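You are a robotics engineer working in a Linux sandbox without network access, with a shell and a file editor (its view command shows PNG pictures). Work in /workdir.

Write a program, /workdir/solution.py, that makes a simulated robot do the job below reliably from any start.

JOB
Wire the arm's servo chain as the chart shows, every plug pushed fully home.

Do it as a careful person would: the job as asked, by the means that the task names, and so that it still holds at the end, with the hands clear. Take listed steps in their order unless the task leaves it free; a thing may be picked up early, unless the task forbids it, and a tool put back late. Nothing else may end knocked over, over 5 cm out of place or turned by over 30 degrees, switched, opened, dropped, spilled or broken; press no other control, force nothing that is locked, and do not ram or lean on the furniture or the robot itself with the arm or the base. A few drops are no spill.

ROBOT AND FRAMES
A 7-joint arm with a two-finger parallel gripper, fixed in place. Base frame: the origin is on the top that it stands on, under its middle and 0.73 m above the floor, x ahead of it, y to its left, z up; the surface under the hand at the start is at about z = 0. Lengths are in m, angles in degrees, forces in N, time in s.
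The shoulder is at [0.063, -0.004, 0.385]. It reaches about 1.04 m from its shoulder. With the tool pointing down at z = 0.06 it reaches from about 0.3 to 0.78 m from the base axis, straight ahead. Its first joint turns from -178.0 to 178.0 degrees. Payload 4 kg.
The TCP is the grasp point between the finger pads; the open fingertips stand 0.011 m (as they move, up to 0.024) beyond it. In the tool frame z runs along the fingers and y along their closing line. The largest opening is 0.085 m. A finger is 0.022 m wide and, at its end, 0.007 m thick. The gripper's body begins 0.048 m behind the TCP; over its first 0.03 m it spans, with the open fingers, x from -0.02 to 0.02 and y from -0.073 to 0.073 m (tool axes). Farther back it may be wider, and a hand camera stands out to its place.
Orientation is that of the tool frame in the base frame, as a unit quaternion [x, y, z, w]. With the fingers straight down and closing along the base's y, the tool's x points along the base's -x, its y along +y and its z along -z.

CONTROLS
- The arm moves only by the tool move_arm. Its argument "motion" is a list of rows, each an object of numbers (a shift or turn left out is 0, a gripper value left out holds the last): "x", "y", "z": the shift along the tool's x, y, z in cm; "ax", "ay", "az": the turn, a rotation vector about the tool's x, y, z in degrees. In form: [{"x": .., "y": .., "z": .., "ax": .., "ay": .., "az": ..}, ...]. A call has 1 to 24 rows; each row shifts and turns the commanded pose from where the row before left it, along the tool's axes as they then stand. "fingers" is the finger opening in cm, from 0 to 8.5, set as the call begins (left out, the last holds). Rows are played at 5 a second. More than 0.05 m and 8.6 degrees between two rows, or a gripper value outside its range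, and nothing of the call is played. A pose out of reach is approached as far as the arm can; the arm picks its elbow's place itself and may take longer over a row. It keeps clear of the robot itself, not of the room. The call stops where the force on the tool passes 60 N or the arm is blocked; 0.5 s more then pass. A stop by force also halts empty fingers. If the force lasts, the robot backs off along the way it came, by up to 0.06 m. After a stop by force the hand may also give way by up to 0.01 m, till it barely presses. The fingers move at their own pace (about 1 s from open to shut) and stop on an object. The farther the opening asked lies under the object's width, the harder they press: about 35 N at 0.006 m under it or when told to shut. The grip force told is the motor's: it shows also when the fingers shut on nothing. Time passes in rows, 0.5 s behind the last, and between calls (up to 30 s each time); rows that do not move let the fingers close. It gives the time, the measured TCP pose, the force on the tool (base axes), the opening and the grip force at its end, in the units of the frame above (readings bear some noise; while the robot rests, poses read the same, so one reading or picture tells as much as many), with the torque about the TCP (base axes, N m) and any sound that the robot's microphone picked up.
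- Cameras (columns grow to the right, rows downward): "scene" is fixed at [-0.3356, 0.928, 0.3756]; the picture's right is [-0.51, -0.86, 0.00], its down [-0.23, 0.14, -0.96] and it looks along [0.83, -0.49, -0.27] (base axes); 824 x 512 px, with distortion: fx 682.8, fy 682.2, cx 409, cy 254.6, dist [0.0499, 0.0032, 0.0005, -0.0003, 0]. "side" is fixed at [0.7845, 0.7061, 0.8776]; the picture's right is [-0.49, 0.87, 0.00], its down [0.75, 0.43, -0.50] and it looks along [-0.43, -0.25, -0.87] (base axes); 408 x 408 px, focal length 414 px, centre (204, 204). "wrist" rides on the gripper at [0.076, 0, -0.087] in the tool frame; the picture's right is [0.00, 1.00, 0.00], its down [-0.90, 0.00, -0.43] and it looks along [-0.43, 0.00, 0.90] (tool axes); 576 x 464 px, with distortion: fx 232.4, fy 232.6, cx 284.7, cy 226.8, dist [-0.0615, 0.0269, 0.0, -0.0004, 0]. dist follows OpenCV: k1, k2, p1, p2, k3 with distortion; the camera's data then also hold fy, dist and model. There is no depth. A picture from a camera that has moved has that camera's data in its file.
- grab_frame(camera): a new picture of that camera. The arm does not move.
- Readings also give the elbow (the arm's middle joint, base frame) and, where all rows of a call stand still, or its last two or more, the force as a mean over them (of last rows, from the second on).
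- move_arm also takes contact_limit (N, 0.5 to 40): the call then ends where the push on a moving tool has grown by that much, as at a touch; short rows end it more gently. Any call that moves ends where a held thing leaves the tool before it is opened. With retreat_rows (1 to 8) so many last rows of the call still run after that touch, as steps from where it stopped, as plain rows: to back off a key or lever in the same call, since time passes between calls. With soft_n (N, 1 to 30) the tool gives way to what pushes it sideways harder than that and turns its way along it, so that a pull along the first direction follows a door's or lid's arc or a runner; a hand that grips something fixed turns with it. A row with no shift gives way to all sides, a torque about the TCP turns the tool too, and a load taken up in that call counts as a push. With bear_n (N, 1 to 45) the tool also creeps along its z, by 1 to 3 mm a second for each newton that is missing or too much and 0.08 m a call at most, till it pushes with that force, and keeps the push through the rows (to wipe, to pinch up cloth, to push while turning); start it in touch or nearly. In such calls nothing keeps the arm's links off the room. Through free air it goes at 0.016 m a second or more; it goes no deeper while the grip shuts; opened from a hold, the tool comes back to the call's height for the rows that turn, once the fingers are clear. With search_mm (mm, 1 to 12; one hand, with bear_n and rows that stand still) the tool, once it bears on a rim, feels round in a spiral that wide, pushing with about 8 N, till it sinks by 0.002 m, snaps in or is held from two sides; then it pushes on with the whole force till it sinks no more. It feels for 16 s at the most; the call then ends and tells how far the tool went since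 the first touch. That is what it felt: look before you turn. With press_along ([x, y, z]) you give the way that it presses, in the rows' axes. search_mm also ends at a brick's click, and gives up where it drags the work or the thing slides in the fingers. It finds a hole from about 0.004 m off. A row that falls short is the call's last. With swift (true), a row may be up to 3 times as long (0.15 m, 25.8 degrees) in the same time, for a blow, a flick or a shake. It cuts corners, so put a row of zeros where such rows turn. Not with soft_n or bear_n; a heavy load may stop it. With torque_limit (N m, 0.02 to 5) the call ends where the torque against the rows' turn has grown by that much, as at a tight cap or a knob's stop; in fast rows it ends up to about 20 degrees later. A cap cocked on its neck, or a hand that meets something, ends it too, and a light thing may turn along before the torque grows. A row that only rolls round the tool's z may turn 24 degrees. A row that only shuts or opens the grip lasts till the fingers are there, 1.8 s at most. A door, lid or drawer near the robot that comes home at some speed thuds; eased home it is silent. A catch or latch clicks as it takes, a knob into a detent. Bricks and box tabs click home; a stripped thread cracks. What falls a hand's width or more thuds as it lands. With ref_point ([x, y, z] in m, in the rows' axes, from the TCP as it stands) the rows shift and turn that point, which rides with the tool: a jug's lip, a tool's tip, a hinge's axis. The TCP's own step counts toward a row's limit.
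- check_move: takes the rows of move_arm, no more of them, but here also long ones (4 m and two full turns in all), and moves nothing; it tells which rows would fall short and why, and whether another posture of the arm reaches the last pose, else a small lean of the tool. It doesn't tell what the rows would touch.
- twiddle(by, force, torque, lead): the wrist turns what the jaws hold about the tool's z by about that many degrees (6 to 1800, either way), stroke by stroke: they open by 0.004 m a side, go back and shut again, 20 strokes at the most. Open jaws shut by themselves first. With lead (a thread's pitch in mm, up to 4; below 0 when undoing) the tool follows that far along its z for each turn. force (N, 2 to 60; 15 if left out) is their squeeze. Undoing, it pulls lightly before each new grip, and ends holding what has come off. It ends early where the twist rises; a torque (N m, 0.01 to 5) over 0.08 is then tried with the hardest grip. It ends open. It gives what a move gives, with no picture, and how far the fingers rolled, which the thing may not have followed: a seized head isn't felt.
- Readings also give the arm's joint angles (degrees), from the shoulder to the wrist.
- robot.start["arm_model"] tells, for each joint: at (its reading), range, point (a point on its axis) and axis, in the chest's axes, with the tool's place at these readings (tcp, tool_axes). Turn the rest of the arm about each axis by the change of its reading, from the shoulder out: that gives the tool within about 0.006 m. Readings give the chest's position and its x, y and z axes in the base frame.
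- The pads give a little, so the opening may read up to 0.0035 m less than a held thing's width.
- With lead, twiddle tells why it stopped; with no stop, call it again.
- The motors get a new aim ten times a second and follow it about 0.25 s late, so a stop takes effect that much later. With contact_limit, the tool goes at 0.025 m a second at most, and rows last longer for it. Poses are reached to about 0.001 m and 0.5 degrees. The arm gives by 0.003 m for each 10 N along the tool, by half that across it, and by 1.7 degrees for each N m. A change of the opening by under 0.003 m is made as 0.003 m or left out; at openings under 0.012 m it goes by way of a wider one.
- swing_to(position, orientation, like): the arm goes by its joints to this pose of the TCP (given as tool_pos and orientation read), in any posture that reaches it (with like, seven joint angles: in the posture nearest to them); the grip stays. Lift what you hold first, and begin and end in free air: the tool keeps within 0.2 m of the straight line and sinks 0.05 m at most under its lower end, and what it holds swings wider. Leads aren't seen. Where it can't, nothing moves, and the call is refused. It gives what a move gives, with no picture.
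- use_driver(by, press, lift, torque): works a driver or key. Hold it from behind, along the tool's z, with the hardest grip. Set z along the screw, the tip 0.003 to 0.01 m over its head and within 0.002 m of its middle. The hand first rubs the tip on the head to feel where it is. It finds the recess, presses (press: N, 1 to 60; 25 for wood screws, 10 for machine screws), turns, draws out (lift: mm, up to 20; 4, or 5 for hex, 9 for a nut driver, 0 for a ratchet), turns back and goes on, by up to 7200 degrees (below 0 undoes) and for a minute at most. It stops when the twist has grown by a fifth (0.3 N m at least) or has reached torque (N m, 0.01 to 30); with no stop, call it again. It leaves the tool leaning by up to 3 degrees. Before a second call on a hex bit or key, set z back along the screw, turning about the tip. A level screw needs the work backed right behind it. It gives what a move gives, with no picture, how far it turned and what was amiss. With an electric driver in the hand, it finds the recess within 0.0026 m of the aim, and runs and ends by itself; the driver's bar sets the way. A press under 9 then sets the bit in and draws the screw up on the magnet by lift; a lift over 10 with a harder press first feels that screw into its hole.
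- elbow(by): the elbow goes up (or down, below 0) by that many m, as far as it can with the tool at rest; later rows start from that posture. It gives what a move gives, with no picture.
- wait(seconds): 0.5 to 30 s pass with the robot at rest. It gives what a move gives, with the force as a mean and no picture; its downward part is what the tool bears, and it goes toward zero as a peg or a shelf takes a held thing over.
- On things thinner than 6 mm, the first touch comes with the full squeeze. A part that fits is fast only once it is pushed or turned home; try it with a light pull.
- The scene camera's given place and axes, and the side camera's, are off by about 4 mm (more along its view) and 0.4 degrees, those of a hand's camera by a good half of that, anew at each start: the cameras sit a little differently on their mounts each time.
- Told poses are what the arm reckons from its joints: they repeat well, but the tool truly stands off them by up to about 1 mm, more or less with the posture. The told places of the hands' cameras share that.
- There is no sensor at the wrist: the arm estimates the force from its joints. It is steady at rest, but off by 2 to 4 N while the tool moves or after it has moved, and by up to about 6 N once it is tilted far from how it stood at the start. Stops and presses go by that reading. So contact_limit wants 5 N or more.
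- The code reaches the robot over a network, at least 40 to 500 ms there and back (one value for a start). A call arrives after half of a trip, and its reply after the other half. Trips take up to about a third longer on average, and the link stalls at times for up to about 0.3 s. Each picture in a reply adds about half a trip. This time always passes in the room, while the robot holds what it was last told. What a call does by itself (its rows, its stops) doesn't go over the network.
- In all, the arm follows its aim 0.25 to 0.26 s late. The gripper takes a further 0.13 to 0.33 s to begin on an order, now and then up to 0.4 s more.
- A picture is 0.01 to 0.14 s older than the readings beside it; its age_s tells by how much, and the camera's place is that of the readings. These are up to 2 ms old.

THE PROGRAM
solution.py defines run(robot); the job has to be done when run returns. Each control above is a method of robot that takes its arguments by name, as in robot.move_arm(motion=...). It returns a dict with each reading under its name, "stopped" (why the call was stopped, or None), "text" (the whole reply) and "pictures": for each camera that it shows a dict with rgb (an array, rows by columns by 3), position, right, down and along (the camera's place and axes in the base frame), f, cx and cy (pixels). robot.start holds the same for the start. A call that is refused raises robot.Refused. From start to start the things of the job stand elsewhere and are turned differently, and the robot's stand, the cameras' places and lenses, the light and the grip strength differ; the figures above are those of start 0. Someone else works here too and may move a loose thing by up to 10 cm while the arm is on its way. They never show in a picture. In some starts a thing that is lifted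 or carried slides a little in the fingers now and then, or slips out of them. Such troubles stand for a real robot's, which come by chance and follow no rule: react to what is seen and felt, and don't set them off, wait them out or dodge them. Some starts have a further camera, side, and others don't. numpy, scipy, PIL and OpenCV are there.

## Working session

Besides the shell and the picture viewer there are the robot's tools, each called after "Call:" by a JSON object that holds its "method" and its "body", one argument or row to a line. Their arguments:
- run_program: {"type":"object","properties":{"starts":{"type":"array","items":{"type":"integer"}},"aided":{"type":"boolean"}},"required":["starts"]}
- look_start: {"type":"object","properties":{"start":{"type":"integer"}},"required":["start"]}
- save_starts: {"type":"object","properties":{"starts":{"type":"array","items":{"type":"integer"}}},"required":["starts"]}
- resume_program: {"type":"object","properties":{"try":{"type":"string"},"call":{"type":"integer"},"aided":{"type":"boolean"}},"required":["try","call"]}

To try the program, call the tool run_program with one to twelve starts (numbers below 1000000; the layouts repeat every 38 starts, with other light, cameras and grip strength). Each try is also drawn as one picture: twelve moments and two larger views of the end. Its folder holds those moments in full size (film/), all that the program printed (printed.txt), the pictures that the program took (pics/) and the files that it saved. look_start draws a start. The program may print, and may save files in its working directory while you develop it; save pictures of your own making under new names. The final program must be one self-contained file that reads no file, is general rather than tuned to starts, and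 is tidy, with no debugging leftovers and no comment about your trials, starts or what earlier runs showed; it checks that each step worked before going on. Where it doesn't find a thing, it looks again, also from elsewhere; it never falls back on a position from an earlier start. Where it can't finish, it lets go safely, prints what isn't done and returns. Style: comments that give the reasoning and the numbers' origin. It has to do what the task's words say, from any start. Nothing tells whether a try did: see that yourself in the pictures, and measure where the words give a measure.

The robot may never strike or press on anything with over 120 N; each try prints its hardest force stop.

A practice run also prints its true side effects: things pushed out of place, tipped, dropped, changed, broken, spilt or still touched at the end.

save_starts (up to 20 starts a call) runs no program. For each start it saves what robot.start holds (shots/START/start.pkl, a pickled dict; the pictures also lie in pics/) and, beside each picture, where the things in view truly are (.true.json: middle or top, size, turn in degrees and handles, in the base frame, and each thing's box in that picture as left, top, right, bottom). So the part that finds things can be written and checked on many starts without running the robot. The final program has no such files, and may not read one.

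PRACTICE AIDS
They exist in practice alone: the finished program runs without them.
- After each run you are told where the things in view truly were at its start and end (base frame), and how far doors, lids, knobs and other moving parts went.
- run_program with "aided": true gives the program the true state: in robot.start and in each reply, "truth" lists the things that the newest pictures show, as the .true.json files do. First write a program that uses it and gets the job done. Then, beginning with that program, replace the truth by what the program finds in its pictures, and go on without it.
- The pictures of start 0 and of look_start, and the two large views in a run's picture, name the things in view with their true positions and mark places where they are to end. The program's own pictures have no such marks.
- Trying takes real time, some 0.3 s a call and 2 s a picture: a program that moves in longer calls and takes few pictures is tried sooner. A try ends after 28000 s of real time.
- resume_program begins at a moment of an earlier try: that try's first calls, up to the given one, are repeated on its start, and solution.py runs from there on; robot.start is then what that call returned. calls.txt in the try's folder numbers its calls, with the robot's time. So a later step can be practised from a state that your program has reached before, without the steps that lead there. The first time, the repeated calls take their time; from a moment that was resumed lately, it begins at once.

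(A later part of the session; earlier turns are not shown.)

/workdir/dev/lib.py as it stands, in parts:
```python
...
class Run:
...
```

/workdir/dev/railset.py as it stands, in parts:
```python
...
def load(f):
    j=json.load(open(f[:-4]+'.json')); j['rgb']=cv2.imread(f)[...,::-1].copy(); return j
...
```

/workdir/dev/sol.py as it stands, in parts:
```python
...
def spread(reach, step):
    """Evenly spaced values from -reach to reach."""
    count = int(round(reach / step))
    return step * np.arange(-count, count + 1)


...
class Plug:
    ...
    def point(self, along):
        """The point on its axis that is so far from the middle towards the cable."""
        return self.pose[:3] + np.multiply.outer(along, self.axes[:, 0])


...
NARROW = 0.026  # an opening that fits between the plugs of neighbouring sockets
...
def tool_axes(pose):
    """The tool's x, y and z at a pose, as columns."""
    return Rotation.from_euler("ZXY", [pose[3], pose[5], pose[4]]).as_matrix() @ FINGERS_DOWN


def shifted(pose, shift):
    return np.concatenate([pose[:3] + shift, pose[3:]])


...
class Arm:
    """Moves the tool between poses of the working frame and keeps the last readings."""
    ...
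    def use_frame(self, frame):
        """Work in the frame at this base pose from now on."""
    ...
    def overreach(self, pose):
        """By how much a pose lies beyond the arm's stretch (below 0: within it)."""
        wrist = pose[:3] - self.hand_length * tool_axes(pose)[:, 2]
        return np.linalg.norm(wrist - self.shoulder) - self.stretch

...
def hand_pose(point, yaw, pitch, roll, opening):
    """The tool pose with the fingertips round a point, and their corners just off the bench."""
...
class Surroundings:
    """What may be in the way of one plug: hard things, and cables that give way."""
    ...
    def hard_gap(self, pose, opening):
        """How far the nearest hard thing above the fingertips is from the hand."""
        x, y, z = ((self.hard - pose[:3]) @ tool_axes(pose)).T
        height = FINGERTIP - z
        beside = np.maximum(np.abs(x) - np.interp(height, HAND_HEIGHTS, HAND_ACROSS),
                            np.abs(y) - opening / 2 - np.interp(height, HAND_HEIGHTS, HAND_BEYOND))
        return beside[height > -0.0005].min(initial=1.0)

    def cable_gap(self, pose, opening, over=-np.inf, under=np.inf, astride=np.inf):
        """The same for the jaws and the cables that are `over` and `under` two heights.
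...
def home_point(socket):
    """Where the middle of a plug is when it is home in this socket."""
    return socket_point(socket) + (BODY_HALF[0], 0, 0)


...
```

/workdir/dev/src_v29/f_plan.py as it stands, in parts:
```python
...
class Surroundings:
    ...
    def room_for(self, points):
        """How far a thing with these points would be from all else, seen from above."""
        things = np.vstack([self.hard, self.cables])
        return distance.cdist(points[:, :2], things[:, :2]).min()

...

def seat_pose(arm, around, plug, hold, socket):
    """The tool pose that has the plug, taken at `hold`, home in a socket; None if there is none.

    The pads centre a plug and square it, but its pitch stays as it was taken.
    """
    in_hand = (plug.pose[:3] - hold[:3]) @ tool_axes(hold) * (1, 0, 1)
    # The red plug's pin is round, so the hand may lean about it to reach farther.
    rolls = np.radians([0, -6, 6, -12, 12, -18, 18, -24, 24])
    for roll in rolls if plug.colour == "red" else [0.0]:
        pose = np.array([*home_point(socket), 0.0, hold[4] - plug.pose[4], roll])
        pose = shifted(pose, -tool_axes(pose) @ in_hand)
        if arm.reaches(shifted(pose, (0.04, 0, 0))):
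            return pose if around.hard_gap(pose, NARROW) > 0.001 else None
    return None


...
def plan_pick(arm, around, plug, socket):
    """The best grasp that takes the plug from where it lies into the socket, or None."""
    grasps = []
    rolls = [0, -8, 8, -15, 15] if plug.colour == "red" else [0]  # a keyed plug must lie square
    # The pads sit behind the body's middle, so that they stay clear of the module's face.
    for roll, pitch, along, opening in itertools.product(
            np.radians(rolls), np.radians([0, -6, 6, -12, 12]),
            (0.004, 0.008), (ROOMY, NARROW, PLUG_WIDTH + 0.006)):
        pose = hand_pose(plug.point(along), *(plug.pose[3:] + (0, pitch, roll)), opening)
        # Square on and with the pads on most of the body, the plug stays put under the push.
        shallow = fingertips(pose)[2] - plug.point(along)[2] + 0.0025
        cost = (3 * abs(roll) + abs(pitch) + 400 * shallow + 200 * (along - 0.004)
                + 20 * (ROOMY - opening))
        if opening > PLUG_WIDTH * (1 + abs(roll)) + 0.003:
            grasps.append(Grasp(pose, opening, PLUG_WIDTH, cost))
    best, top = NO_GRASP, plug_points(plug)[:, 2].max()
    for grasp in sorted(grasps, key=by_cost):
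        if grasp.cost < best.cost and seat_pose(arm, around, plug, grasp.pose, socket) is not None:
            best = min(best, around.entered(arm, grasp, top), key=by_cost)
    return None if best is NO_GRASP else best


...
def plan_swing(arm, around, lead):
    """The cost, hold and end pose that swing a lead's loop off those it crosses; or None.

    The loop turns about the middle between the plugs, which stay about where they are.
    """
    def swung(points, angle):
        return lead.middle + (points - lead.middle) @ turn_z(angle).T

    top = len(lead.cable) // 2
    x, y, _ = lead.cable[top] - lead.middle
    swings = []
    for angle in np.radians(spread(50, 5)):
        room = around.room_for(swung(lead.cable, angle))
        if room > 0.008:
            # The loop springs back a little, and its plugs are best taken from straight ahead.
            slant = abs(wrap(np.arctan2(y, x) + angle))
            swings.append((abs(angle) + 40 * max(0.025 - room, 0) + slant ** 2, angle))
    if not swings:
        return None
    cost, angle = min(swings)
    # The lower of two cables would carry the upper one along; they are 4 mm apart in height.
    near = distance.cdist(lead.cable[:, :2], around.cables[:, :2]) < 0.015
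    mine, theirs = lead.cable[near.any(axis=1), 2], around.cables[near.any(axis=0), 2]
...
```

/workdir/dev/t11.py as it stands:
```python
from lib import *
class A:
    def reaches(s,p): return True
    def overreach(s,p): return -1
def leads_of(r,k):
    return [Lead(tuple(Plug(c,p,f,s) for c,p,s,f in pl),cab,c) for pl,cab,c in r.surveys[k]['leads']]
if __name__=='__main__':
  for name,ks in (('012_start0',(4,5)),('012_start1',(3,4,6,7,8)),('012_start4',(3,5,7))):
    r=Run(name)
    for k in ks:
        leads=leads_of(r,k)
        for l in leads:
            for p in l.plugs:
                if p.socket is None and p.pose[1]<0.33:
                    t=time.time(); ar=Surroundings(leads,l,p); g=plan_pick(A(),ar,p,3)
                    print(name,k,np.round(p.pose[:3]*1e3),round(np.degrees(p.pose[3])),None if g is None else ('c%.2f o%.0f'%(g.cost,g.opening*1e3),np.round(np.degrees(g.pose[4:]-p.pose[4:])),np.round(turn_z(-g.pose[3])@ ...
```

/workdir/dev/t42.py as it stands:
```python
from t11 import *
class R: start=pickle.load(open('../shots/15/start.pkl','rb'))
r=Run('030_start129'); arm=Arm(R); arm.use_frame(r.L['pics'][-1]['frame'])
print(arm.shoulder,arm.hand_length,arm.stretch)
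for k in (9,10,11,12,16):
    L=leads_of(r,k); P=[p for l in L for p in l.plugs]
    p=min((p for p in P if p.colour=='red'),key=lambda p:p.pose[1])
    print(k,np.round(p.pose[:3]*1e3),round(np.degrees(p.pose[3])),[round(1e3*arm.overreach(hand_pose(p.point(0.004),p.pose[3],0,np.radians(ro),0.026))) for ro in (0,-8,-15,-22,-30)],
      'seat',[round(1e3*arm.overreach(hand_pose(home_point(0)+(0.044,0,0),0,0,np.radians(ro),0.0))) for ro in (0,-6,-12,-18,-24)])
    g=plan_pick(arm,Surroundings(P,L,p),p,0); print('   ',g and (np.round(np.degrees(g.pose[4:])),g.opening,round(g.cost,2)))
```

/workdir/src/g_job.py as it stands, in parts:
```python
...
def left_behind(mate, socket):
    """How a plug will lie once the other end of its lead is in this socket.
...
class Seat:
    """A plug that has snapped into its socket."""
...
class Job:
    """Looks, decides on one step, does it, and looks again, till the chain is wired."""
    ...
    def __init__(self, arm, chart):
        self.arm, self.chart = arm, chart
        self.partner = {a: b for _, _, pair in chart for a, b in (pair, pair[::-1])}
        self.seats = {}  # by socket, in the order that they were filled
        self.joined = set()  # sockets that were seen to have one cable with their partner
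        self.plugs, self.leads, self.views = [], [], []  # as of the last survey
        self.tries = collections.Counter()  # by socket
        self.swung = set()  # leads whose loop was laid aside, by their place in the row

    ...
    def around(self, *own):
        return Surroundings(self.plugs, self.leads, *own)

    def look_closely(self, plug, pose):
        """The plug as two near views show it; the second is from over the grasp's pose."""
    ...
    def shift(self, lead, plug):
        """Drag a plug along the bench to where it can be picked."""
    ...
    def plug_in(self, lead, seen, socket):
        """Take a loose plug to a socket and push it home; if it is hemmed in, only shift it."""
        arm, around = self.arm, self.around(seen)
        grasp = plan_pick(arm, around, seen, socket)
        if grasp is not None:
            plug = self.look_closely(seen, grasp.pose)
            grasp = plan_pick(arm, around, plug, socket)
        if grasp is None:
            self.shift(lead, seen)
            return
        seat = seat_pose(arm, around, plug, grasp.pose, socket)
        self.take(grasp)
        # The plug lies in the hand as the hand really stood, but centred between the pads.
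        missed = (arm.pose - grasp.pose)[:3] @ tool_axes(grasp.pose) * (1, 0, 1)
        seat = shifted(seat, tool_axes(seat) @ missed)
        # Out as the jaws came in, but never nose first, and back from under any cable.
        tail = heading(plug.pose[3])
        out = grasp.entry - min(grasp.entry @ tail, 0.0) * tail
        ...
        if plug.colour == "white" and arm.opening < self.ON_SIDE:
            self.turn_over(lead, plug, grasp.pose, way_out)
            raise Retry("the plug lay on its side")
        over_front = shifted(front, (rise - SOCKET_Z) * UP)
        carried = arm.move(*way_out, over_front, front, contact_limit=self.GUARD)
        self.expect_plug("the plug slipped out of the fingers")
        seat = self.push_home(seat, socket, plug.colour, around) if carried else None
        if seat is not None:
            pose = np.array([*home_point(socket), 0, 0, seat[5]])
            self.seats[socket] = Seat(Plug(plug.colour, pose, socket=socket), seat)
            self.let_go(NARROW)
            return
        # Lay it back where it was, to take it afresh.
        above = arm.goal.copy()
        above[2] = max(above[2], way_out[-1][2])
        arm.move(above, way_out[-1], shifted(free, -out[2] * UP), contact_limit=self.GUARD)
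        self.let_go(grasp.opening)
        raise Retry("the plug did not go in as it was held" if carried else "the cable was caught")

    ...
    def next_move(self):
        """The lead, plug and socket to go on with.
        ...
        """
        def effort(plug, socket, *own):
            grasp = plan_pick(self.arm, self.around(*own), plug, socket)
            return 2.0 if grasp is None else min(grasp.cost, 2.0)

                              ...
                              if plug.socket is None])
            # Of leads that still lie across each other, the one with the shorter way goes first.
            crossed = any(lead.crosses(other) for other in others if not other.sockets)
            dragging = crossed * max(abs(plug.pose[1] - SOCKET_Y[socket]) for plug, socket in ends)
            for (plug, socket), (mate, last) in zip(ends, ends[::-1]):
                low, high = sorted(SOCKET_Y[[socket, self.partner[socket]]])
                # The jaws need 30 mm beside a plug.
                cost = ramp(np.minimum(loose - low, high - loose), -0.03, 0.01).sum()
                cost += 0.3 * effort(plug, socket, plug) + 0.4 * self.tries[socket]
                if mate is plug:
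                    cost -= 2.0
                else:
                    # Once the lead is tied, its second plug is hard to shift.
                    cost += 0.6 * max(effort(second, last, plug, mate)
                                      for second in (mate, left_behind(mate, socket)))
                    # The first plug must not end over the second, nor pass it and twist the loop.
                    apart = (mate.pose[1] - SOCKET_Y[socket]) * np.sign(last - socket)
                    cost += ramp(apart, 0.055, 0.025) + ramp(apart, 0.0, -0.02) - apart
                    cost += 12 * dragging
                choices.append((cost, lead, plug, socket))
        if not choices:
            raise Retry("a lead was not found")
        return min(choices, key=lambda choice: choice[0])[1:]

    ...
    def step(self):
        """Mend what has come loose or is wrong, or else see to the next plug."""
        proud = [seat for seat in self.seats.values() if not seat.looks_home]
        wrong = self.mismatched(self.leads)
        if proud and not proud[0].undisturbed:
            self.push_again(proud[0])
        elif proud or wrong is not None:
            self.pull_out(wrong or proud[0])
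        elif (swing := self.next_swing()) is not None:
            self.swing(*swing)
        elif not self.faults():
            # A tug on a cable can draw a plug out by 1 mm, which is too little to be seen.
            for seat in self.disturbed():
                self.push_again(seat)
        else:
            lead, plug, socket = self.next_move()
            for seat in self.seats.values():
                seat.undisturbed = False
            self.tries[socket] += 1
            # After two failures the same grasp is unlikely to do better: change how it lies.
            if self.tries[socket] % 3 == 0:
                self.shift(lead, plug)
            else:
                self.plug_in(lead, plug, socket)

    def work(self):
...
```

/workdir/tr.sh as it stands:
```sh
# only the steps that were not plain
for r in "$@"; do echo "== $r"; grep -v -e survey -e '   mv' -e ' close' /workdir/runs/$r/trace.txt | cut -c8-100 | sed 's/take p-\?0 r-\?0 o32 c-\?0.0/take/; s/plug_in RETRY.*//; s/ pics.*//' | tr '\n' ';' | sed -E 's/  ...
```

```bash
cd /workdir/dev; cat >> t42.py <<'EOF'
L=leads_of(r,12); P=[p for l in L for p in l.plugs]; p=min((p for p in P if p.colour=='red'),key=lambda p:p.pose[1]); ar=Surroundings(P,L,p)
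print(np.round(np.degrees(p.pose[3:])))
for pitch in (0,6,12):
  for along in (0.004,0.008):
    hold=hand_pose(p.point(along),*(p.pose[3:]+np.radians([0,pitch,-15])),0.026)
    in_hand=(p.pose[:3]-hold[:3])@tool_axes(hold)*(1,0,1); o=[]
    for ro in (-18,-20,-22,-24,-27):
        pose=np.array([*home_point(0),0,hold[4]-p.pose[4],np.radians(ro)]); pose=shifted(pose,-tool_axes(pose)@in_hand)
        o.append('%d: %.0f/%.1f'%(ro,1e3*arm.overreach(shifted(pose,(0.04,0,0))),1e3*ar.hard_gap(pose,NARROW)))
    print(pitch,along,o,'pick gap %.1f'%(1e3*ar.hard_gap(hold,0.026)),'%.1f'%(1e3*ar.cable_gap(hold,0.026)),'%.1f'%(1e3*ar.hard_gap(hold,0.022)))
EOF
python t42.py | tail -7
```

```text
[29.  0.  0.]
0 0.004 ['-18: 0/-0.4', '-20: -9/-2.5', '-22: -17/-2.5', '-24: -25/-2.5', '-27: -37/-2.5'] pick gap -6.2 18.6 -4.6
0 0.008 ['-18: 2/2.3', '-20: -6/1.5', '-22: -15/1.5', '-24: -23/1.5', '-27: -35/1.5'] pick gap -3.9 18.6 -2.2
6 0.004 ['-18: 21/6.3', '-20: 12/3.8', '-22: 4/2.9', '-24: -4/2.9', '-27: -15/2.9'] pick gap -2.3 18.9 -0.3
6 0.008 ['-18: 23/9.7', '-20: 15/7.0', '-22: 7/6.9', '-24: -1/6.9', '-27: -13/6.9'] pick gap -2.1 18.9 -0.1
12 0.004 ['-18: 44/6.4', '-20: 35/6.5', '-22: 28/6.4', '-24: 20/6.6', '-27: 9/6.4'] pick gap -0.0 19.2 2.0
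12 0.008 ['-18: 46/10.5', '-20: 38/10.4', '-22: 30/10.6', '-24: 23/10.5', '-27: 12/10.7'] pick gap 3.2 19.2 3.2
```

```bash
cd /workdir; python - <<'EOF'
p='src/f_plan.py'; s=open(p).read()
s=s.replace('''    rolls = np.radians([0, -6, 6, -12, 12, -18, 18, -24, 24])
''','''    rolls = sorted(np.radians(spread(24, 3)), key=abs)
''')
s=s.replace('''    rolls = [0, -8, 8, -15, 15] if plug.colour == "red" else [0]  # a keyed plug must lie square
''','''    rolls = spread(18, 6) if plug.colour == "red" else [0]  # a keyed plug must lie square
''')
s=s.replace('''    x, y, _ = lead.cable[top] - lead.middle
    swings = []
    for angle in np.radians(spread(50, 5)):
        room = around.room_for(swung(lead.cable, angle))
''','''    x, y, _ = lead.cable[top] - lead.middle
    whole = np.vstack([lead.cable, *map(plug_points, lead.plugs)])
    swings = []
    for angle in np.radians(spread(50, 5)):
        room = around.room_for(swung(whole, angle))
''')
s=s.replace('''def seat_pose(''','''def seated_plug(colour, socket, roll=0.0):
    return Plug(colour, np.array([*home_point(socket), 0, 0, roll]), socket=socket)


def seat_pose(''')
open(p,'w').write(s)

p='src/g_job.py'; s=open(p).read()
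s=s.replace('''        self.tries = collections.Counter()  # by socket
''','''        self.tries = collections.Counter()  # by socket: all steps taken for it
        self.picks = collections.Counter()  # by socket: picks since its plug was last shifted
''')
s=s.replace('''        grasp = plan_pick(arm, around, seen, socket)
        if grasp is not None:
            plug = self.look_closely(seen, grasp.pose)
            grasp = plan_pick(arm, around, plug, socket)
        if grasp is None:
            self.shift(lead, seen)
''','''        # After two failures the same grasp is unlikely to do better.
        grasp = plan_pick(arm, around, seen, socket) if self.picks[socket] < 2 else None
        if grasp is not None:
            self.picks[socket] += 1
            plug = self.look_closely(seen, grasp.pose)
            grasp = plan_pick(arm, around, plug, socket)
        if grasp is None:
            self.picks[socket] = 0
            self.shift(lead, seen)
''')
s=s.replace('''            pose = np.array([*home_point(socket), 0, 0, seat[5]])
            self.seats[socket] = Seat(Plug(plug.colour, pose, socket=socket), seat)
''','''            self.seats[socket] = Seat(seated_plug(plug.colour, socket, seat[5]), seat)
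''')
s=s.replace('''            # After two failures the same grasp is unlikely to do better: change how it lies.
            if self.tries[socket] % 3 == 0:
                self.shift(lead, plug)
            else:
                self.plug_in(lead, plug, socket)
''','''            self.plug_in(lead, plug, socket)
''')
s=s.replace('''        def effort(plug, socket, *own):
            grasp = plan_pick(self.arm, self.around(*own), plug, socket)
''','''        def effort(around, plug, socket):
            grasp = plan_pick(self.arm, around, plug, socket)
''')
s=s.replace('''                cost += 0.3 * effort(plug, socket, plug) + 0.4 * self.tries[socket]
''','''                cost += 0.3 * effort(self.around(plug), plug, socket)
                cost += 0.4 * max(self.tries[socket] - 1, 0)  # a shift and a pick are usual
''')
s=s.replace('''                    cost += 0.6 * max(effort(second, last, plug, mate)
                                      for second in (mate, left_behind(mate, socket)))
''','''                    plugs = self.plugs + [seated_plug(plug.colour, socket)]
                    then = Surroundings(plugs, self.leads, plug, mate)
                    cost += 0.6 * max(effort(then, second, last)
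                                      for second in (mate, left_behind(mate, socket)))
''')
open(p,'w').write(s)
EOF
sh mk.sh; python dev/lint.py; awk 'length>100' src/*.py; cd dev; cat > t43.py <<'EOF'
from t11 import *
import re
# replay next_move on logged surveys and print where the choice differs
for name in sys.argv[1:]:
    r=Run(name); st=int(name.split('start')[1])
    d=[p for p in glob.glob('../shots/*/start.pkl') if int(p.split('/')[2])%38==st%38][0]
    class R: start=pickle.load(open(d,'rb'))
    arm=Arm(R); arm.use_frame(r.L['pics'][-1]['frame']); arm.goal[3]=0
    txt=open(r.d+'/trace.txt').read(); out=[]
    for k,s in enumerate(r.surveys):
        m=re.search(r'survey %d pics[^\n]*\n(?:[^\n]*re\d[^\n]*\n)? *[\d.]+ next (\d+)<-'%k,txt)
        if not m: continue
        j=Job(arm,s['chart']); j.leads=leads_of(r,k); j.plugs=[p for l in j.leads for p in l.plugs]
        j.seats={p.socket:Seat(p,None) for p in j.plugs if p.socket is not None}
        t=time.time(); l,p,so=j.next_move(); g=plan_pick(arm,j.around(p),p,so)
        out.append('%s%s'%(m.group(1),'' if int(m.group(1))==so else '>%d'%so)+('' if g else '*'))
    print(name,' '.join(out))
EOF
python t43.py 030_start129 030_start143 030_start128 & python t43.py 030_start157 030_start122 030_start159; wait
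```

```text
undefined {'EXPERIMENT'}
unused {'_', '__init__'}
blank runs []
030_start157 1 0 3 6 4 7 5 2 9>8 8 9
030_start122 1 0 8 9 3 6 4 7 5 2
030_start159 1 0 3 6 4 7 5 2 8 9* 9
030_start129 3 6 4 7 9 8 5 2 0 1>0 0 0* 0* 0 0 0
030_start143 9 8 3 6 4 7 5 2 1* 0>1* 1 1 1
030_start128 6 3 4 7 9 8 1 0 2 5>2 2
```

Call:
{"method": "run_program", "body": {
  "starts": [191,167,126,127,130,131,132,133,134,135,137,138]
}}

```text
start 191: the program ran to its end; ended at 927 s after 476 calls; force stops 0; side effects: none; picture: runs/033_start191/film.png
truly, at the start (base frame, m): power lead middle [0.606, 0.488, 0.003]; power plug middle [0.575, 0.387, 0.008], turned 150.0 degrees; power plug middle [0.534, 0.411, 0.008], turned 150.0 degrees; bus lead middle [0.439, 0.51, 0.004]; bus plug middle [0.477, 0.409, 0.008], turned -175.0 degrees; bus plug middle [0.426, 0.404, 0.008], turned -171.0 degrees; bus lead middle [0.396, 0.521, 0.004]; bus plug middle [0.371, 0.416, 0.008], turned 151.0 degrees; bus plug middle [0.327, 0.44, 0.008], turned 160.0 degrees; bus lead middle [0.168, 0.523, 0.003]; bus plug middle [0.244, 0.446, 0.008], turned -148.0 degrees; bus plug middle [0.203, 0.421, 0.008], turned -148.0 degrees; bus lead middle [0.08, 0.553, 0.003]; bus plug middle [0.112, 0.451, 0.008], turned -176.0 degrees; bus plug middle [0.064, 0.447, 0.008], turned -176.0 degrees; wiring chart middle [0.353, 0.092, 0.133], turned 176.0 degrees
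truly, at the end (base frame, m): power lead middle [0.551, 0.427, 0.022]; power plug middle [0.595, 0.327, 0.042], turned 180.0 degrees; power plug middle [0.507, 0.327, 0.042], turned 180.0 degrees; bus lead middle [0.379, 0.421, 0.029]; bus plug middle [0.473, 0.326, 0.042], turned -180.0 degrees; bus plug middle [0.297, 0.325, 0.042], turned 180.0 degrees; bus lead middle [0.317, 0.408, 0.028]; bus plug middle [0.399, 0.326, 0.042], turned 180.0 degrees; bus plug middle [0.263, 0.325, 0.042], turned 180.0 degrees; bus lead middle [0.282, 0.42, 0.022]; bus plug middle [0.365, 0.325, 0.042], turned -180.0 degrees; bus plug middle [0.195, 0.325, 0.042], turned 180.0 degrees; bus lead middle [0.127, 0.428, 0.022]; bus plug middle [0.161, 0.325, 0.042], turned 180.0 degrees; bus plug middle [0.093, 0.325, 0.042], turned 180.0 degrees; target cube middle [0.79, 0.281, 0.016], turned -165.0 degrees
The chain is wired, all plugs home.

start 167: the program ran to its end; ended at 805 s after 432 calls; force stops 0; side effects: none; picture: runs/033_start167/film.png
truly, at the start (base frame, m): power lead middle [0.603, -0.619, 0.003]; power plug middle [0.515, -0.67, 0.008], turned 104.0 degrees; power plug middle [0.495, -0.627, 0.008], turned 103.0 degrees; bus lead middle [0.603, -0.586, 0.006]; bus plug middle [0.5, -0.543, 0.008], turned 55.0 degrees; bus plug middle [0.534, -0.511, 0.008], turned 63.0 degrees; bus lead middle [0.615, -0.473, 0.003]; bus plug middle [0.51, -0.452, 0.008], turned 66.0 degrees; bus plug middle [0.529, -0.408, 0.008], turned 66.0 degrees; bus lead middle [0.654, -0.295, 0.003]; bus plug middle [0.549, -0.317, 0.008], turned 89.0 degrees; bus plug middle [0.55, -0.269, 0.008], turned 89.0 degrees; bus lead middle [0.58, -0.239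, 0.003]; bus plug middle [0.471, -0.251, 0.008], turned 76.0 degrees; bus plug middle [0.482, -0.204, 0.008], turned 76.0 degrees; ballast slug middle [0.495, 0.035, 0.015], turned 0.0 degrees
truly, at the end (base frame, m): power lead middle [0.528, -0.652, 0.023]; power plug middle [0.428, -0.695, 0.043], turned 90.0 degrees; power plug middle [0.428, -0.607, 0.041], turned 90.0 degrees; bus lead middle [0.52, -0.485, 0.026]; bus plug middle [0.425, -0.573, 0.042], turned 90.0 degrees; bus plug middle [0.426, -0.397, 0.042], turned 90.0 degrees; bus lead middle [0.524, -0.431, 0.022]; bus plug middle [0.426, -0.499, 0.042], turned 90.0 degrees; bus plug middle [0.425, -0.363, 0.042], turned 90.0 degrees; bus lead middle [0.521, -0.381, 0.024]; bus plug middle [0.426, -0.465, 0.042], turned 90.0 degrees; bus plug middle [0.426, -0.295, 0.042], turned 90.0 degrees; bus lead middle [0.527, -0.216, 0.023]; bus plug middle [0.425, -0.261, 0.042], turned 90.0 degrees; bus plug middle [0.425, -0.193, 0.042], turned 90.0 degrees; target cube middle [0.381, -0.89, 0.016], turned 105.0 degrees
The chain is wired, all plugs home.

start 126: the program ran to its end; ended at 874 s after 459 calls; force stops 0; side effects: none; picture: runs/033_start126/film.png
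truly, at the start (base frame, m): power lead middle [0.569, 0.548, 0.004]; power plug middle [0.559, 0.444, 0.008], turned 162.0 degrees; power plug middle [0.514, 0.456, 0.008], turned 159.0 degrees; bus lead middle [0.521, 0.47, 0.003]; bus plug middle [0.496, 0.365, 0.008], turned 154.0 degrees; bus plug middle [0.453, 0.386, 0.008], turned 154.0 degrees; bus lead middle [0.308, 0.531, 0.003]; bus plug middle [0.312, 0.423, 0.008], turned 169.0 degrees; bus plug middle [0.264, 0.432, 0.008], turned 169.0 degrees; bus lead middle [0.2, 0.494, 0.003]; bus plug middle [0.2, 0.386, 0.008], turned 167.0 degrees; bus plug middle [0.153, 0.397, 0.008], turned 167.0 degrees; bus lead middle [0.111, 0.619, 0.002]; bus plug middle [0.14, 0.516, 0.008], turned -177.0 degrees; bus plug middle [0.092, 0.514, 0.008], turned -177.0 degrees; board spacer middle [-0.135, 0.46, 0.008], turned 90.0 degrees
truly, at the end (base frame, m): power lead middle [0.551, 0.427, 0.022]; power plug middle [0.595, 0.327, 0.042], turned -180.0 degrees; power plug middle [0.507, 0.327, 0.042], turned 180.0 degrees; bus lead middle [0.385, 0.421, 0.025]; bus plug middle [0.473, 0.326, 0.042], turned -180.0 degrees; bus plug middle [0.297, 0.326, 0.042], turned 180.0 degrees; bus lead middle [0.331, 0.424, 0.022]; bus plug middle [0.399, 0.326, 0.042], turned -180.0 degrees; bus plug middle [0.263, 0.326, 0.042], turned 180.0 degrees; bus lead middle [0.28, 0.421, 0.024]; bus plug middle [0.365, 0.326, 0.042], turned -180.0 degrees; bus plug middle [0.195, 0.326, 0.042], turned 180.0 degrees; bus lead middle [0.127, 0.428, 0.022]; bus plug middle [0.161, 0.326, 0.042], turned -180.0 degrees; bus plug middle [0.093, 0.326, 0.042], turned 180.0 degrees; wiring chart middle [0.359, 0.12, 0.133], turned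 173.0 degrees
The chain is wired, all plugs home.

start 127: the program ran to its end; ended at 831 s after 440 calls; force stops 0; side effects: none; picture: runs/033_start127/film.png
truly, at the start (base frame, m): power lead middle [0.6, 0.014, 0.003]; power plug middle [0.495, 0.026, 0.008], turned 71.0 degrees; power plug middle [0.511, 0.071, 0.008], turned 71.0 degrees; bus lead middle [0.593, 0.13, 0.003]; bus plug middle [0.487, 0.11, 0.008], turned 88.0 degrees; bus plug middle [0.489, 0.158, 0.008], turned 88.0 degrees; bus lead middle [0.599, 0.295, 0.003]; bus plug middle [0.492, 0.284, 0.008], turned 83.0 degrees; bus plug middle [0.498, 0.332, 0.008], turned 83.0 degrees; bus lead middle [0.645, 0.404, 0.003]; bus plug middle [0.541, 0.377, 0.008], turned 91.0 degrees; bus plug middle [0.54, 0.425, 0.008], turned 91.0 degrees; bus lead middle [0.663, 0.574, 0.003]; bus plug middle [0.57, 0.52, 0.008], turned 107.0 degrees; bus plug middle [0.556, 0.566, 0.008], turned 107.0 degrees; wiring chart middle [0.242, 0.164, 0.133], turned 86.0 degrees
truly, at the end (base frame, m): power lead middle [0.527, 0.049, 0.022]; power plug middle [0.427, 0.005, 0.042], turned 90.0 degrees; power plug middle [0.427, 0.093, 0.042], turned 89.0 degrees; bus lead middle [0.52, 0.215, 0.025]; bus plug middle [0.425, 0.127, 0.042], turned 90.0 degrees; bus plug middle [0.426, 0.303, 0.042], turned 90.0 degrees; bus lead middle [0.524, 0.269, 0.022]; bus plug middle [0.425, 0.201, 0.042], turned 90.0 degrees; bus plug middle [0.425, 0.337, 0.042], turned 90.0 degrees; bus lead middle [0.521, 0.319, 0.024]; bus plug middle [0.425, 0.235, 0.042], turned 90.0 degrees; bus plug middle [0.426, 0.405, 0.042], turned 89.0 degrees; bus lead middle [0.528, 0.472, 0.023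]; bus plug middle [0.425, 0.439, 0.042], turned 90.0 degrees; bus plug middle [0.425, 0.507, 0.042], turned 90.0 degrees; wiring chart middle [0.242, 0.164, 0.133], turned 86.0 degrees
The chain is wired, all plugs home.

start 130: the program ran to its end; ended at 874 s after 445 calls; force stops 0; side effects: none; picture: runs/033_start130/film.png
truly, at the start (base frame, m): power lead middle [0.869, -0.054, 0.003]; power plug middle [0.847, -0.158, 0.008], turned 155.0 degrees; power plug middle [0.804, -0.137, 0.008], turned 154.0 degrees; bus lead middle [0.86, 0.029, 0.004]; bus plug middle [0.774, -0.037, 0.008], turned 116.0 degrees; bus plug middle [0.762, -0.007, 0.008], turned 123.0 degrees; bus lead middle [0.792, 0.104, 0.003]; bus plug middle [0.696, 0.055, 0.008], turned 104.0 degrees; bus plug middle [0.684, 0.102, 0.008], turned 104.0 degrees; bus lead middle [0.631, 0.238, 0.003]; bus plug middle [0.6, 0.135, 0.008], turned 150.0 degrees; bus plug middle [0.558, 0.159, 0.008], turned 150.0 degrees; bus lead middle [0.542, 0.363, 0.003]; bus plug middle [0.507, 0.261, 0.008], turned 148.0 degrees; bus plug middle [0.466, 0.287, 0.008], turned 148.0 degrees; wiring chart middle [0.437, -0.171, 0.133], turned 139.0 degrees
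truly, at the end (base frame, m): power lead middle [0.833, -0.088, 0.023]; power plug middle [0.794, -0.19, 0.042], turned 135.0 degrees; power plug middle [0.731, -0.127, 0.042], turned 135.0 degrees; bus lead middle [0.71, 0.025, 0.025]; bus plug middle [0.706, -0.104, 0.042], turned 135.0 degrees; bus plug middle [0.581, 0.02, 0.042], turned 135.0 degrees; bus lead middle [0.675, 0.066, 0.022]; bus plug middle [0.654, -0.052, 0.042], turned 135.0 degrees; bus plug middle [0.558, 0.044, 0.042], turned 135.0 degrees; bus lead middle [0.637, 0.099, 0.024]; bus plug middle [0.629, -0.028, 0.042], turned 135.0 degrees; bus plug middle [0.51, 0.092, 0.042], turned 135.0 degrees; bus lead middle [0.534, 0.212, 0.022]; bus plug middle [0.486, 0.116, 0.042], turned 135.0 degrees; bus plug middle [0.437, 0.164, 0.042], turned 135.0 degrees; target cube middle [0.899, -0.36, 0.016], turned 150.0 degrees
The chain is wired, all plugs home.

start 131: the program ran to its end; ended at 1014 s after 458 calls; force stops 0; side effects: none; picture: runs/033_start131/film.png
truly, at the start (base frame, m): power lead middle [0.598, 0.066, 0.003]; power plug middle [0.508, 0.011, 0.008], turned 108.0 degrees; power plug middle [0.492, 0.057, 0.008], turned 108.0 degrees; bus lead middle [0.67, 0.187, 0.003]; bus plug middle [0.566, 0.157, 0.008], turned 95.0 degrees; bus plug middle [0.566, 0.203, 0.008], turned 96.0 degrees; bus lead middle [0.61, 0.264, 0.003]; bus plug middle [0.503, 0.266, 0.008], turned 74.0 degrees; bus plug middle [0.514, 0.313, 0.008], turned 75.0 degrees; bus lead middle [0.619, 0.385, 0.004]; bus plug middle [0.513, 0.373, 0.008], turned 84.0 degrees; bus plug middle [0.517, 0.421, 0.008], turned 82.0 degrees; bus lead middle [0.572, 0.445,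 0.003]; bus plug middle [0.469, 0.472, 0.008], turned 61.0 degrees; bus plug middle [0.49, 0.516, 0.008], turned 62.0 degrees; wiring chart middle [0.248, 0.339, 0.133], turned 92.0 degrees
truly, at the end (base frame, m): power lead middle [0.527, 0.049, 0.022]; power plug middle [0.427, 0.005, 0.042], turned 90.0 degrees; power plug middle [0.427, 0.093, 0.042], turned 90.0 degrees; bus lead middle [0.52, 0.215, 0.024]; bus plug middle [0.425, 0.127, 0.042], turned 90.0 degrees; bus plug middle [0.426, 0.303, 0.042], turned 90.0 degrees; bus lead middle [0.524, 0.269, 0.022]; bus plug middle [0.426, 0.201, 0.042], turned 90.0 degrees; bus plug middle [0.425, 0.337, 0.042], turned 90.0 degrees; bus lead middle [0.521, 0.321, 0.025]; bus plug middle [0.425, 0.235, 0.042], turned 90.0 degrees; bus plug middle [0.425, 0.405, 0.042], turned 90.0 degrees; bus lead middle [0.528, 0.472, 0.023]; bus plug middle [0.425, 0.439, 0.042], turned 90.0 degrees; bus plug middle [0.425, 0.507, 0.042], turned 90.0 degrees; target cube middle [0.381, -0.19, 0.016], turned 105.0 degrees
The chain is wired, all plugs home.

start 132: the program ran to its end; ended at 846 s after 420 calls; force stops 0; side effects: none; picture: runs/033_start132/film.png
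truly, at the start (base frame, m): power lead middle [0.549, 0.519, 0.003]; power plug middle [0.599, 0.426, 0.008], turned -165.0 degrees; power plug middle [0.553, 0.413, 0.008], turned -165.0 degrees; bus lead middle [0.454, 0.557, 0.003]; bus plug middle [0.503, 0.453, 0.008], turned -160.0 degrees; bus plug middle [0.45, 0.457, 0.008], turned -167.0 degrees; bus lead middle [0.338, 0.504, 0.003]; bus plug middle [0.383, 0.405, 0.008], turned -165.0 degrees; bus plug middle [0.346, 0.4, 0.008], turned -164.0 degrees; bus lead middle [0.25, 0.476, 0.003]; bus plug middle [0.257, 0.369, 0.008], turned 171.0 degrees; bus plug middle [0.21, 0.377, 0.008], turned 171.0 degrees; bus lead middle [0.06, 0.496, 0.003]; bus plug middle [0.088, 0.392, 0.008], turned -178.0 degrees; bus plug middle [0.04, 0.39, 0.008], turned -178.0 degrees; thumb nut middle [-0.135, 0.535, 0.006], turned -180.0 degrees
truly, at the end (base frame, m): power lead middle [0.55, 0.427, 0.022]; power plug middle [0.595, 0.327, 0.042], turned -180.0 degrees; power plug middle [0.507, 0.327, 0.042], turned -180.0 degrees; bus lead middle [0.384, 0.42, 0.025]; bus plug middle [0.473, 0.326, 0.042], turned -180.0 degrees; bus plug middle [0.297, 0.326, 0.042], turned -180.0 degrees; bus lead middle [0.339, 0.422, 0.02]; bus plug middle [0.399, 0.326, 0.042], turned -180.0 degrees; bus plug middle [0.263, 0.326, 0.042], turned -180.0 degrees; bus lead middle [0.28, 0.421, 0.025]; bus plug middle [0.365, 0.326, 0.042], turned -180.0 degrees; bus plug middle [0.195, 0.326, 0.042], turned 180.0 degrees; bus lead middle [0.127, 0.428, 0.023]; bus plug middle [0.161, 0.326, 0.042], turned -180.0 degrees; bus plug middle [0.093, 0.326, 0.042], turned -180.0 degrees; wiring chart middle [0.358, 0.124, 0.133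], turned 172.0 degrees
The chain is wired, all plugs home.

start 133: the program ran to its end; ended at 900 s after 440 calls; force stops 0; side effects: none; picture: runs/033_start133/film.png
truly, at the start (base frame, m): power lead middle [0.647, -0.065, 0.003]; power plug middle [0.543, -0.083, 0.008], turned 86.0 degrees; power plug middle [0.546, -0.035, 0.008], turned 86.0 degrees; bus lead middle [0.635, 0.061, 0.003]; bus plug middle [0.531, 0.088, 0.008], turned 63.0 degrees; bus plug middle [0.553, 0.13, 0.008], turned 63.0 degrees; bus lead middle [0.581, 0.252, 0.003]; bus plug middle [0.484, 0.206, 0.008], turned 103.0 degrees; bus plug middle [0.473, 0.253, 0.008], turned 103.0 degrees; bus lead middle [0.666, 0.371, 0.003]; bus plug middle [0.59, 0.295, 0.008], turned 122.0 degrees; bus plug middle [0.565, 0.335, 0.008], turned 123.0 degrees; bus lead middle [0.572, 0.391, 0.003]; bus plug middle [0.47, 0.349, 0.008], turned 90.0 degrees; bus plug middle [0.47, 0.397, 0.008], turned 91.0 degrees; wiring chart middle [0.235, 0.282, 0.133], turned 93.0 degrees
truly, at the end (base frame, m): power lead middle [0.527, -0.001, 0.022]; power plug middle [0.427, -0.045, 0.042], turned 90.0 degrees; power plug middle [0.427, 0.043, 0.042], turned 90.0 degrees; bus lead middle [0.52, 0.165, 0.024]; bus plug middle [0.425, 0.077, 0.042], turned 90.0 degrees; bus plug middle [0.425, 0.253, 0.042], turned 90.0 degrees; bus lead middle [0.524, 0.219, 0.022]; bus plug middle [0.426, 0.151, 0.042], turned 90.0 degrees; bus plug middle [0.425, 0.287, 0.042], turned 90.0 degrees; bus lead middle [0.521, 0.27, 0.025]; bus plug middle [0.425, 0.185, 0.042], turned 90.0 degrees; bus plug middle [0.425, 0.355, 0.042], turned 90.0 degrees; bus lead middle [0.526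, 0.437, 0.022]; bus plug middle [0.425, 0.389, 0.042], turned 90.0 degrees; bus plug middle [0.425, 0.457, 0.042], turned 90.0 degrees; target cube middle [0.381, -0.24, 0.016], turned 105.0 degrees
Looking again: the fingers did not close on the lead alone.
The chain is wired, all plugs home.

start 134: the program ran to its end; ended at 884 s after 458 calls; force stops 0; side effects: none; picture: runs/033_start134/film.png
truly, at the start (base frame, m): power lead middle [0.564, -0.041, 0.003]; power plug middle [0.463, -0.007, 0.008], turned 58.0 degrees; power plug middle [0.489, 0.034, 0.008], turned 58.0 degrees; bus lead middle [0.605, 0.133, 0.003]; bus plug middle [0.502, 0.102, 0.008], turned 94.0 degrees; bus plug middle [0.499, 0.15, 0.008], turned 94.0 degrees; bus lead middle [0.59, 0.244, 0.004]; bus plug middle [0.481, 0.222, 0.008], turned 90.0 degrees; bus plug middle [0.488, 0.269, 0.008], turned 90.0 degrees; bus lead middle [0.65, 0.295, 0.005]; bus plug middle [0.556, 0.321, 0.008], turned 56.0 degrees; bus plug middle [0.561, 0.365, 0.008], turned 64.0 degrees; bus lead middle [0.59, 0.467, 0.003]; bus plug middle [0.483, 0.476, 0.008], turned 72.0 degrees; bus plug middle [0.498, 0.522, 0.008], turned 72.0 degrees; wiring chart middle [0.238, 0.231, 0.133], turned 91.0 degrees
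truly, at the end (base frame, m): power lead middle [0.527, 0.049, 0.022]; power plug middle [0.427, 0.005, 0.042], turned 90.0 degrees; power plug middle [0.427, 0.093, 0.042], turned 90.0 degrees; bus lead middle [0.52, 0.216, 0.025]; bus plug middle [0.426, 0.127, 0.042], turned 90.0 degrees; bus plug middle [0.425, 0.303, 0.042], turned 90.0 degrees; bus lead middle [0.524, 0.27, 0.022]; bus plug middle [0.425, 0.201, 0.042], turned 90.0 degrees; bus plug middle [0.425, 0.337, 0.042], turned 90.0 degrees; bus lead middle [0.521, 0.32, 0.024]; bus plug middle [0.425, 0.235, 0.042], turned 90.0 degrees; bus plug middle [0.425, 0.405, 0.042], turned 90.0 degrees; bus lead middle [0.528, 0.473, 0.022]; bus plug middle [0.425, 0.439, 0.042], turned 90.0 degrees; bus plug middle [0.425, 0.507, 0.042], turned 90.0 degrees; wiring chart middle [0.238, 0.231, 0.133], turned 91.0 degrees
The chain is wired, all plugs home.

start 135: the program ran to its end; ended at 871 s after 463 calls; force stops 0; side effects: none; picture: runs/033_start135/film.png
truly, at the start (base frame, m): power lead middle [0.578, 0.056, 0.004]; power plug middle [0.489, -0.003, 0.008], turned 111.0 degrees; power plug middle [0.474, 0.04, 0.008], turned 110.0 degrees; bus lead middle [0.609, 0.117, 0.004]; bus plug middle [0.505, 0.127, 0.008], turned 71.0 degrees; bus plug middle [0.514, 0.173, 0.008], turned 72.0 degrees; bus lead middle [0.577, 0.262, 0.003]; bus plug middle [0.47, 0.261, 0.008], turned 77.0 degrees; bus plug middle [0.48, 0.308, 0.008], turned 77.0 degrees; bus lead middle [0.588, 0.49, 0.003]; bus plug middle [0.517, 0.41, 0.008], turned 126.0 degrees; bus plug middle [0.489, 0.449, 0.008], turned 126.0 degrees; bus lead middle [0.595, 0.59, 0.003]; bus plug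 middle [0.503, 0.534, 0.008], turned 108.0 degrees; bus plug middle [0.488, 0.58, 0.008], turned 108.0 degrees; wiring chart middle [0.208, 0.3, 0.133], turned 91.0 degrees
truly, at the end (base frame, m): power lead middle [0.527, 0.049, 0.022]; power plug middle [0.427, 0.005, 0.042], turned 90.0 degrees; power plug middle [0.427, 0.093, 0.042], turned 90.0 degrees; bus lead middle [0.521, 0.216, 0.026]; bus plug middle [0.426, 0.127, 0.042], turned 91.0 degrees; bus plug middle [0.425, 0.303, 0.042], turned 90.0 degrees; bus lead middle [0.524, 0.269, 0.022]; bus plug middle [0.425, 0.201, 0.042], turned 90.0 degrees; bus plug middle [0.425, 0.337, 0.042], turned 90.0 degrees; bus lead middle [0.521, 0.32, 0.024]; bus plug middle [0.425, 0.235, 0.042], turned 90.0 degrees; bus plug middle [0.425, 0.405, 0.042], turned 90.0 degrees; bus lead middle [0.528, 0.472, 0.023]; bus plug middle [0.425, 0.439, 0.042], turned 90.0 degrees; bus plug middle [0.425, 0.507, 0.042], turned 90.0 degrees; target cube middle [0.381, -0.19, 0.016], turned 105.0 degrees
The chain is wired, all plugs home.

start 137: the program ran to its end; ended at 796 s after 421 calls; force stops 0; side effects: none; picture: runs/033_start137/film.png
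truly, at the start (base frame, m): power lead middle [0.401, -0.401, 0.003]; power plug middle [0.335, -0.319, 0.008], turned 25.0 degrees; power plug middle [0.379, -0.298, 0.008], turned 25.0 degrees; bus lead middle [0.47, -0.314, 0.003]; bus plug middle [0.399, -0.234, 0.008], turned 29.0 degrees; bus plug middle [0.441, -0.211, 0.008], turned 29.0 degrees; bus lead middle [0.593, -0.097, 0.003]; bus plug middle [0.487, -0.078, 0.008], turned 67.0 degrees; bus plug middle [0.506, -0.034, 0.008], turned 67.0 degrees; bus lead middle [0.651, -0.019, 0.003]; bus plug middle [0.55, 0.019, 0.008], turned 56.0 degrees; bus plug middle [0.577, 0.059, 0.008], turned 56.0 degrees; bus lead middle [0.697, 0.038, 0.003]; bus plug middle [0.608, 0.098, 0.008], turned 43.0 degrees; bus plug middle [0.644, 0.131, 0.008], turned 43.0 degrees
truly, at the end (base frame, m): power lead middle [0.337, -0.267, 0.022]; power plug middle [0.235, -0.228, 0.042], turned 45.0 degrees; power plug middle [0.297, -0.166, 0.042], turned 45.0 degrees; bus lead middle [0.45, -0.144, 0.024]; bus plug middle [0.32, -0.14, 0.042], turned 45.0 degrees; bus plug middle [0.445, -0.016, 0.042], turned 45.0 degrees; bus lead middle [0.49, -0.109, 0.022]; bus plug middle [0.373, -0.088, 0.042], turned 45.0 degrees; bus plug middle [0.469, 0.008, 0.042], turned 45.0 degrees; bus lead middle [0.524, -0.072, 0.025]; bus plug middle [0.397, -0.064, 0.042], turned 45.0 degrees; bus plug middle [0.517, 0.057, 0.042], turned 45.0 degrees; bus lead middle [0.637, 0.032, 0.022]; bus plug middle [0.541, 0.081, 0.042], turned 45.0 degrees; bus plug middle [0.589, 0.129, 0.042], turned 45.0 degrees; target cube middle [0.064, -0.333, 0.016], turned 60.0 degrees
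The chain is wired, all plugs home.

start 138: the program ran to its end; ended at 1079 s after 462 calls; force stops 0; side effects: none; picture: runs/033_start138/film.png
truly, at the start (base frame, m): power lead middle [0.574, 0.308, 0.004]; power plug middle [0.532, 0.209, 0.008], turned 143.0 degrees; power plug middle [0.495, 0.241, 0.008], turned 144.0 degrees; bus lead middle [0.526, 0.365, 0.005]; bus plug middle [0.434, 0.312, 0.008], turned 109.0 degrees; bus plug middle [0.418, 0.358, 0.008], turned 106.0 degrees; bus lead middle [0.406, 0.425, 0.003]; bus plug middle [0.322, 0.358, 0.008], turned 116.0 degrees; bus plug middle [0.301, 0.402, 0.008], turned 116.0 degrees; bus lead middle [0.343, 0.598, 0.003]; bus plug middle [0.278, 0.513, 0.008], turned 130.0 degrees; bus plug middle [0.247, 0.55, 0.008], turned 130.0 degrees; bus lead middle [0.162, 0.63, 0.003]; bus plug middle [0.105, 0.539, 0.008], turned 135.0 degrees; bus plug middle [0.071, 0.573, 0.008], turned 135.0 degrees; wiring chart middle [0.134, 0.204, 0.133], turned 139.0 degrees
truly, at the end (base frame, m): power lead middle [0.478, 0.267, 0.022]; power plug middle [0.44, 0.164, 0.042], turned 135.0 degrees; power plug middle [0.378, 0.226, 0.042], turned 135.0 degrees; bus lead middle [0.357, 0.379, 0.025]; bus plug middle [0.352, 0.25, 0.042], turned 136.0 degrees; bus plug middle [0.228, 0.374, 0.042], turned 135.0 degrees; bus lead middle [0.322, 0.419, 0.022]; bus plug middle [0.3, 0.302, 0.042], turned 135.0 degrees; bus plug middle [0.204, 0.398, 0.042], turned 135.0 degrees; bus lead middle [0.284, 0.453, 0.024]; bus plug middle [0.276, 0.326, 0.042], turned 135.0 degrees; bus plug middle [0.156, 0.446, 0.042], turned 135.0 degrees; bus lead middle [0.18, 0.566,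 0.022]; bus plug middle [0.132, 0.47, 0.042], turned 135.0 degrees; bus plug middle [0.084, 0.518, 0.042], turned 135.0 degrees; wiring chart middle [0.134, 0.204, 0.133], turned 139.0 degrees
The chain is wired, all plugs home.
```

```bash
cd /workdir && cp -r src dev/src_v30 && ls src && wc -l src/* && cat mk.sh && sh tr.sh 033_start191 | head -120
```

```text
a_head.py
b_view.py
c_rail.py
d_plugs.py
e_arm.py
f_plan.py
g_job.py
  100 src/a_head.py
   61 src/b_view.py
  220 src/c_rail.py
  387 src/d_plugs.py
  163 src/e_arm.py
  351 src/f_plan.py
  579 src/g_job.py
 1861 total
cd /workdir
if [ "$1" = final ]; then cat src/[a-y]_*.py > solution.py; else cat src/[a-y]_*.py dev/hook.py > solution.py; fi
python -m pyflakes solution.py 2>/dev/null; python -c "import ast;ast.parse(open('solution.py').read())"
== 033_start191
 take p0 r0 o20 c0.3 w2.8; SWUNG (208.3 164.4 28.5|-19 0 0) (233.5 211.6 28.5|6 0 0); take p0 r0 o20 c0.1 w2.8; SWUNG (253.7 175.3 28.5|35 0 0) (255.9 134.3 28.5|20 0 0);
6<-(124 268 8|-15); take p12 r0 o26 c2.0 w16.1 e24,-0,0; home;
3<-(80 202 8|35); take p0 r0 o20 c0.8 w3.1; shifted to (133.7 239.6 190.1|38 -0 -0);
3<-(140 223 8|36); take p0 r0 o32 c0.7 w16.1; home;
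```

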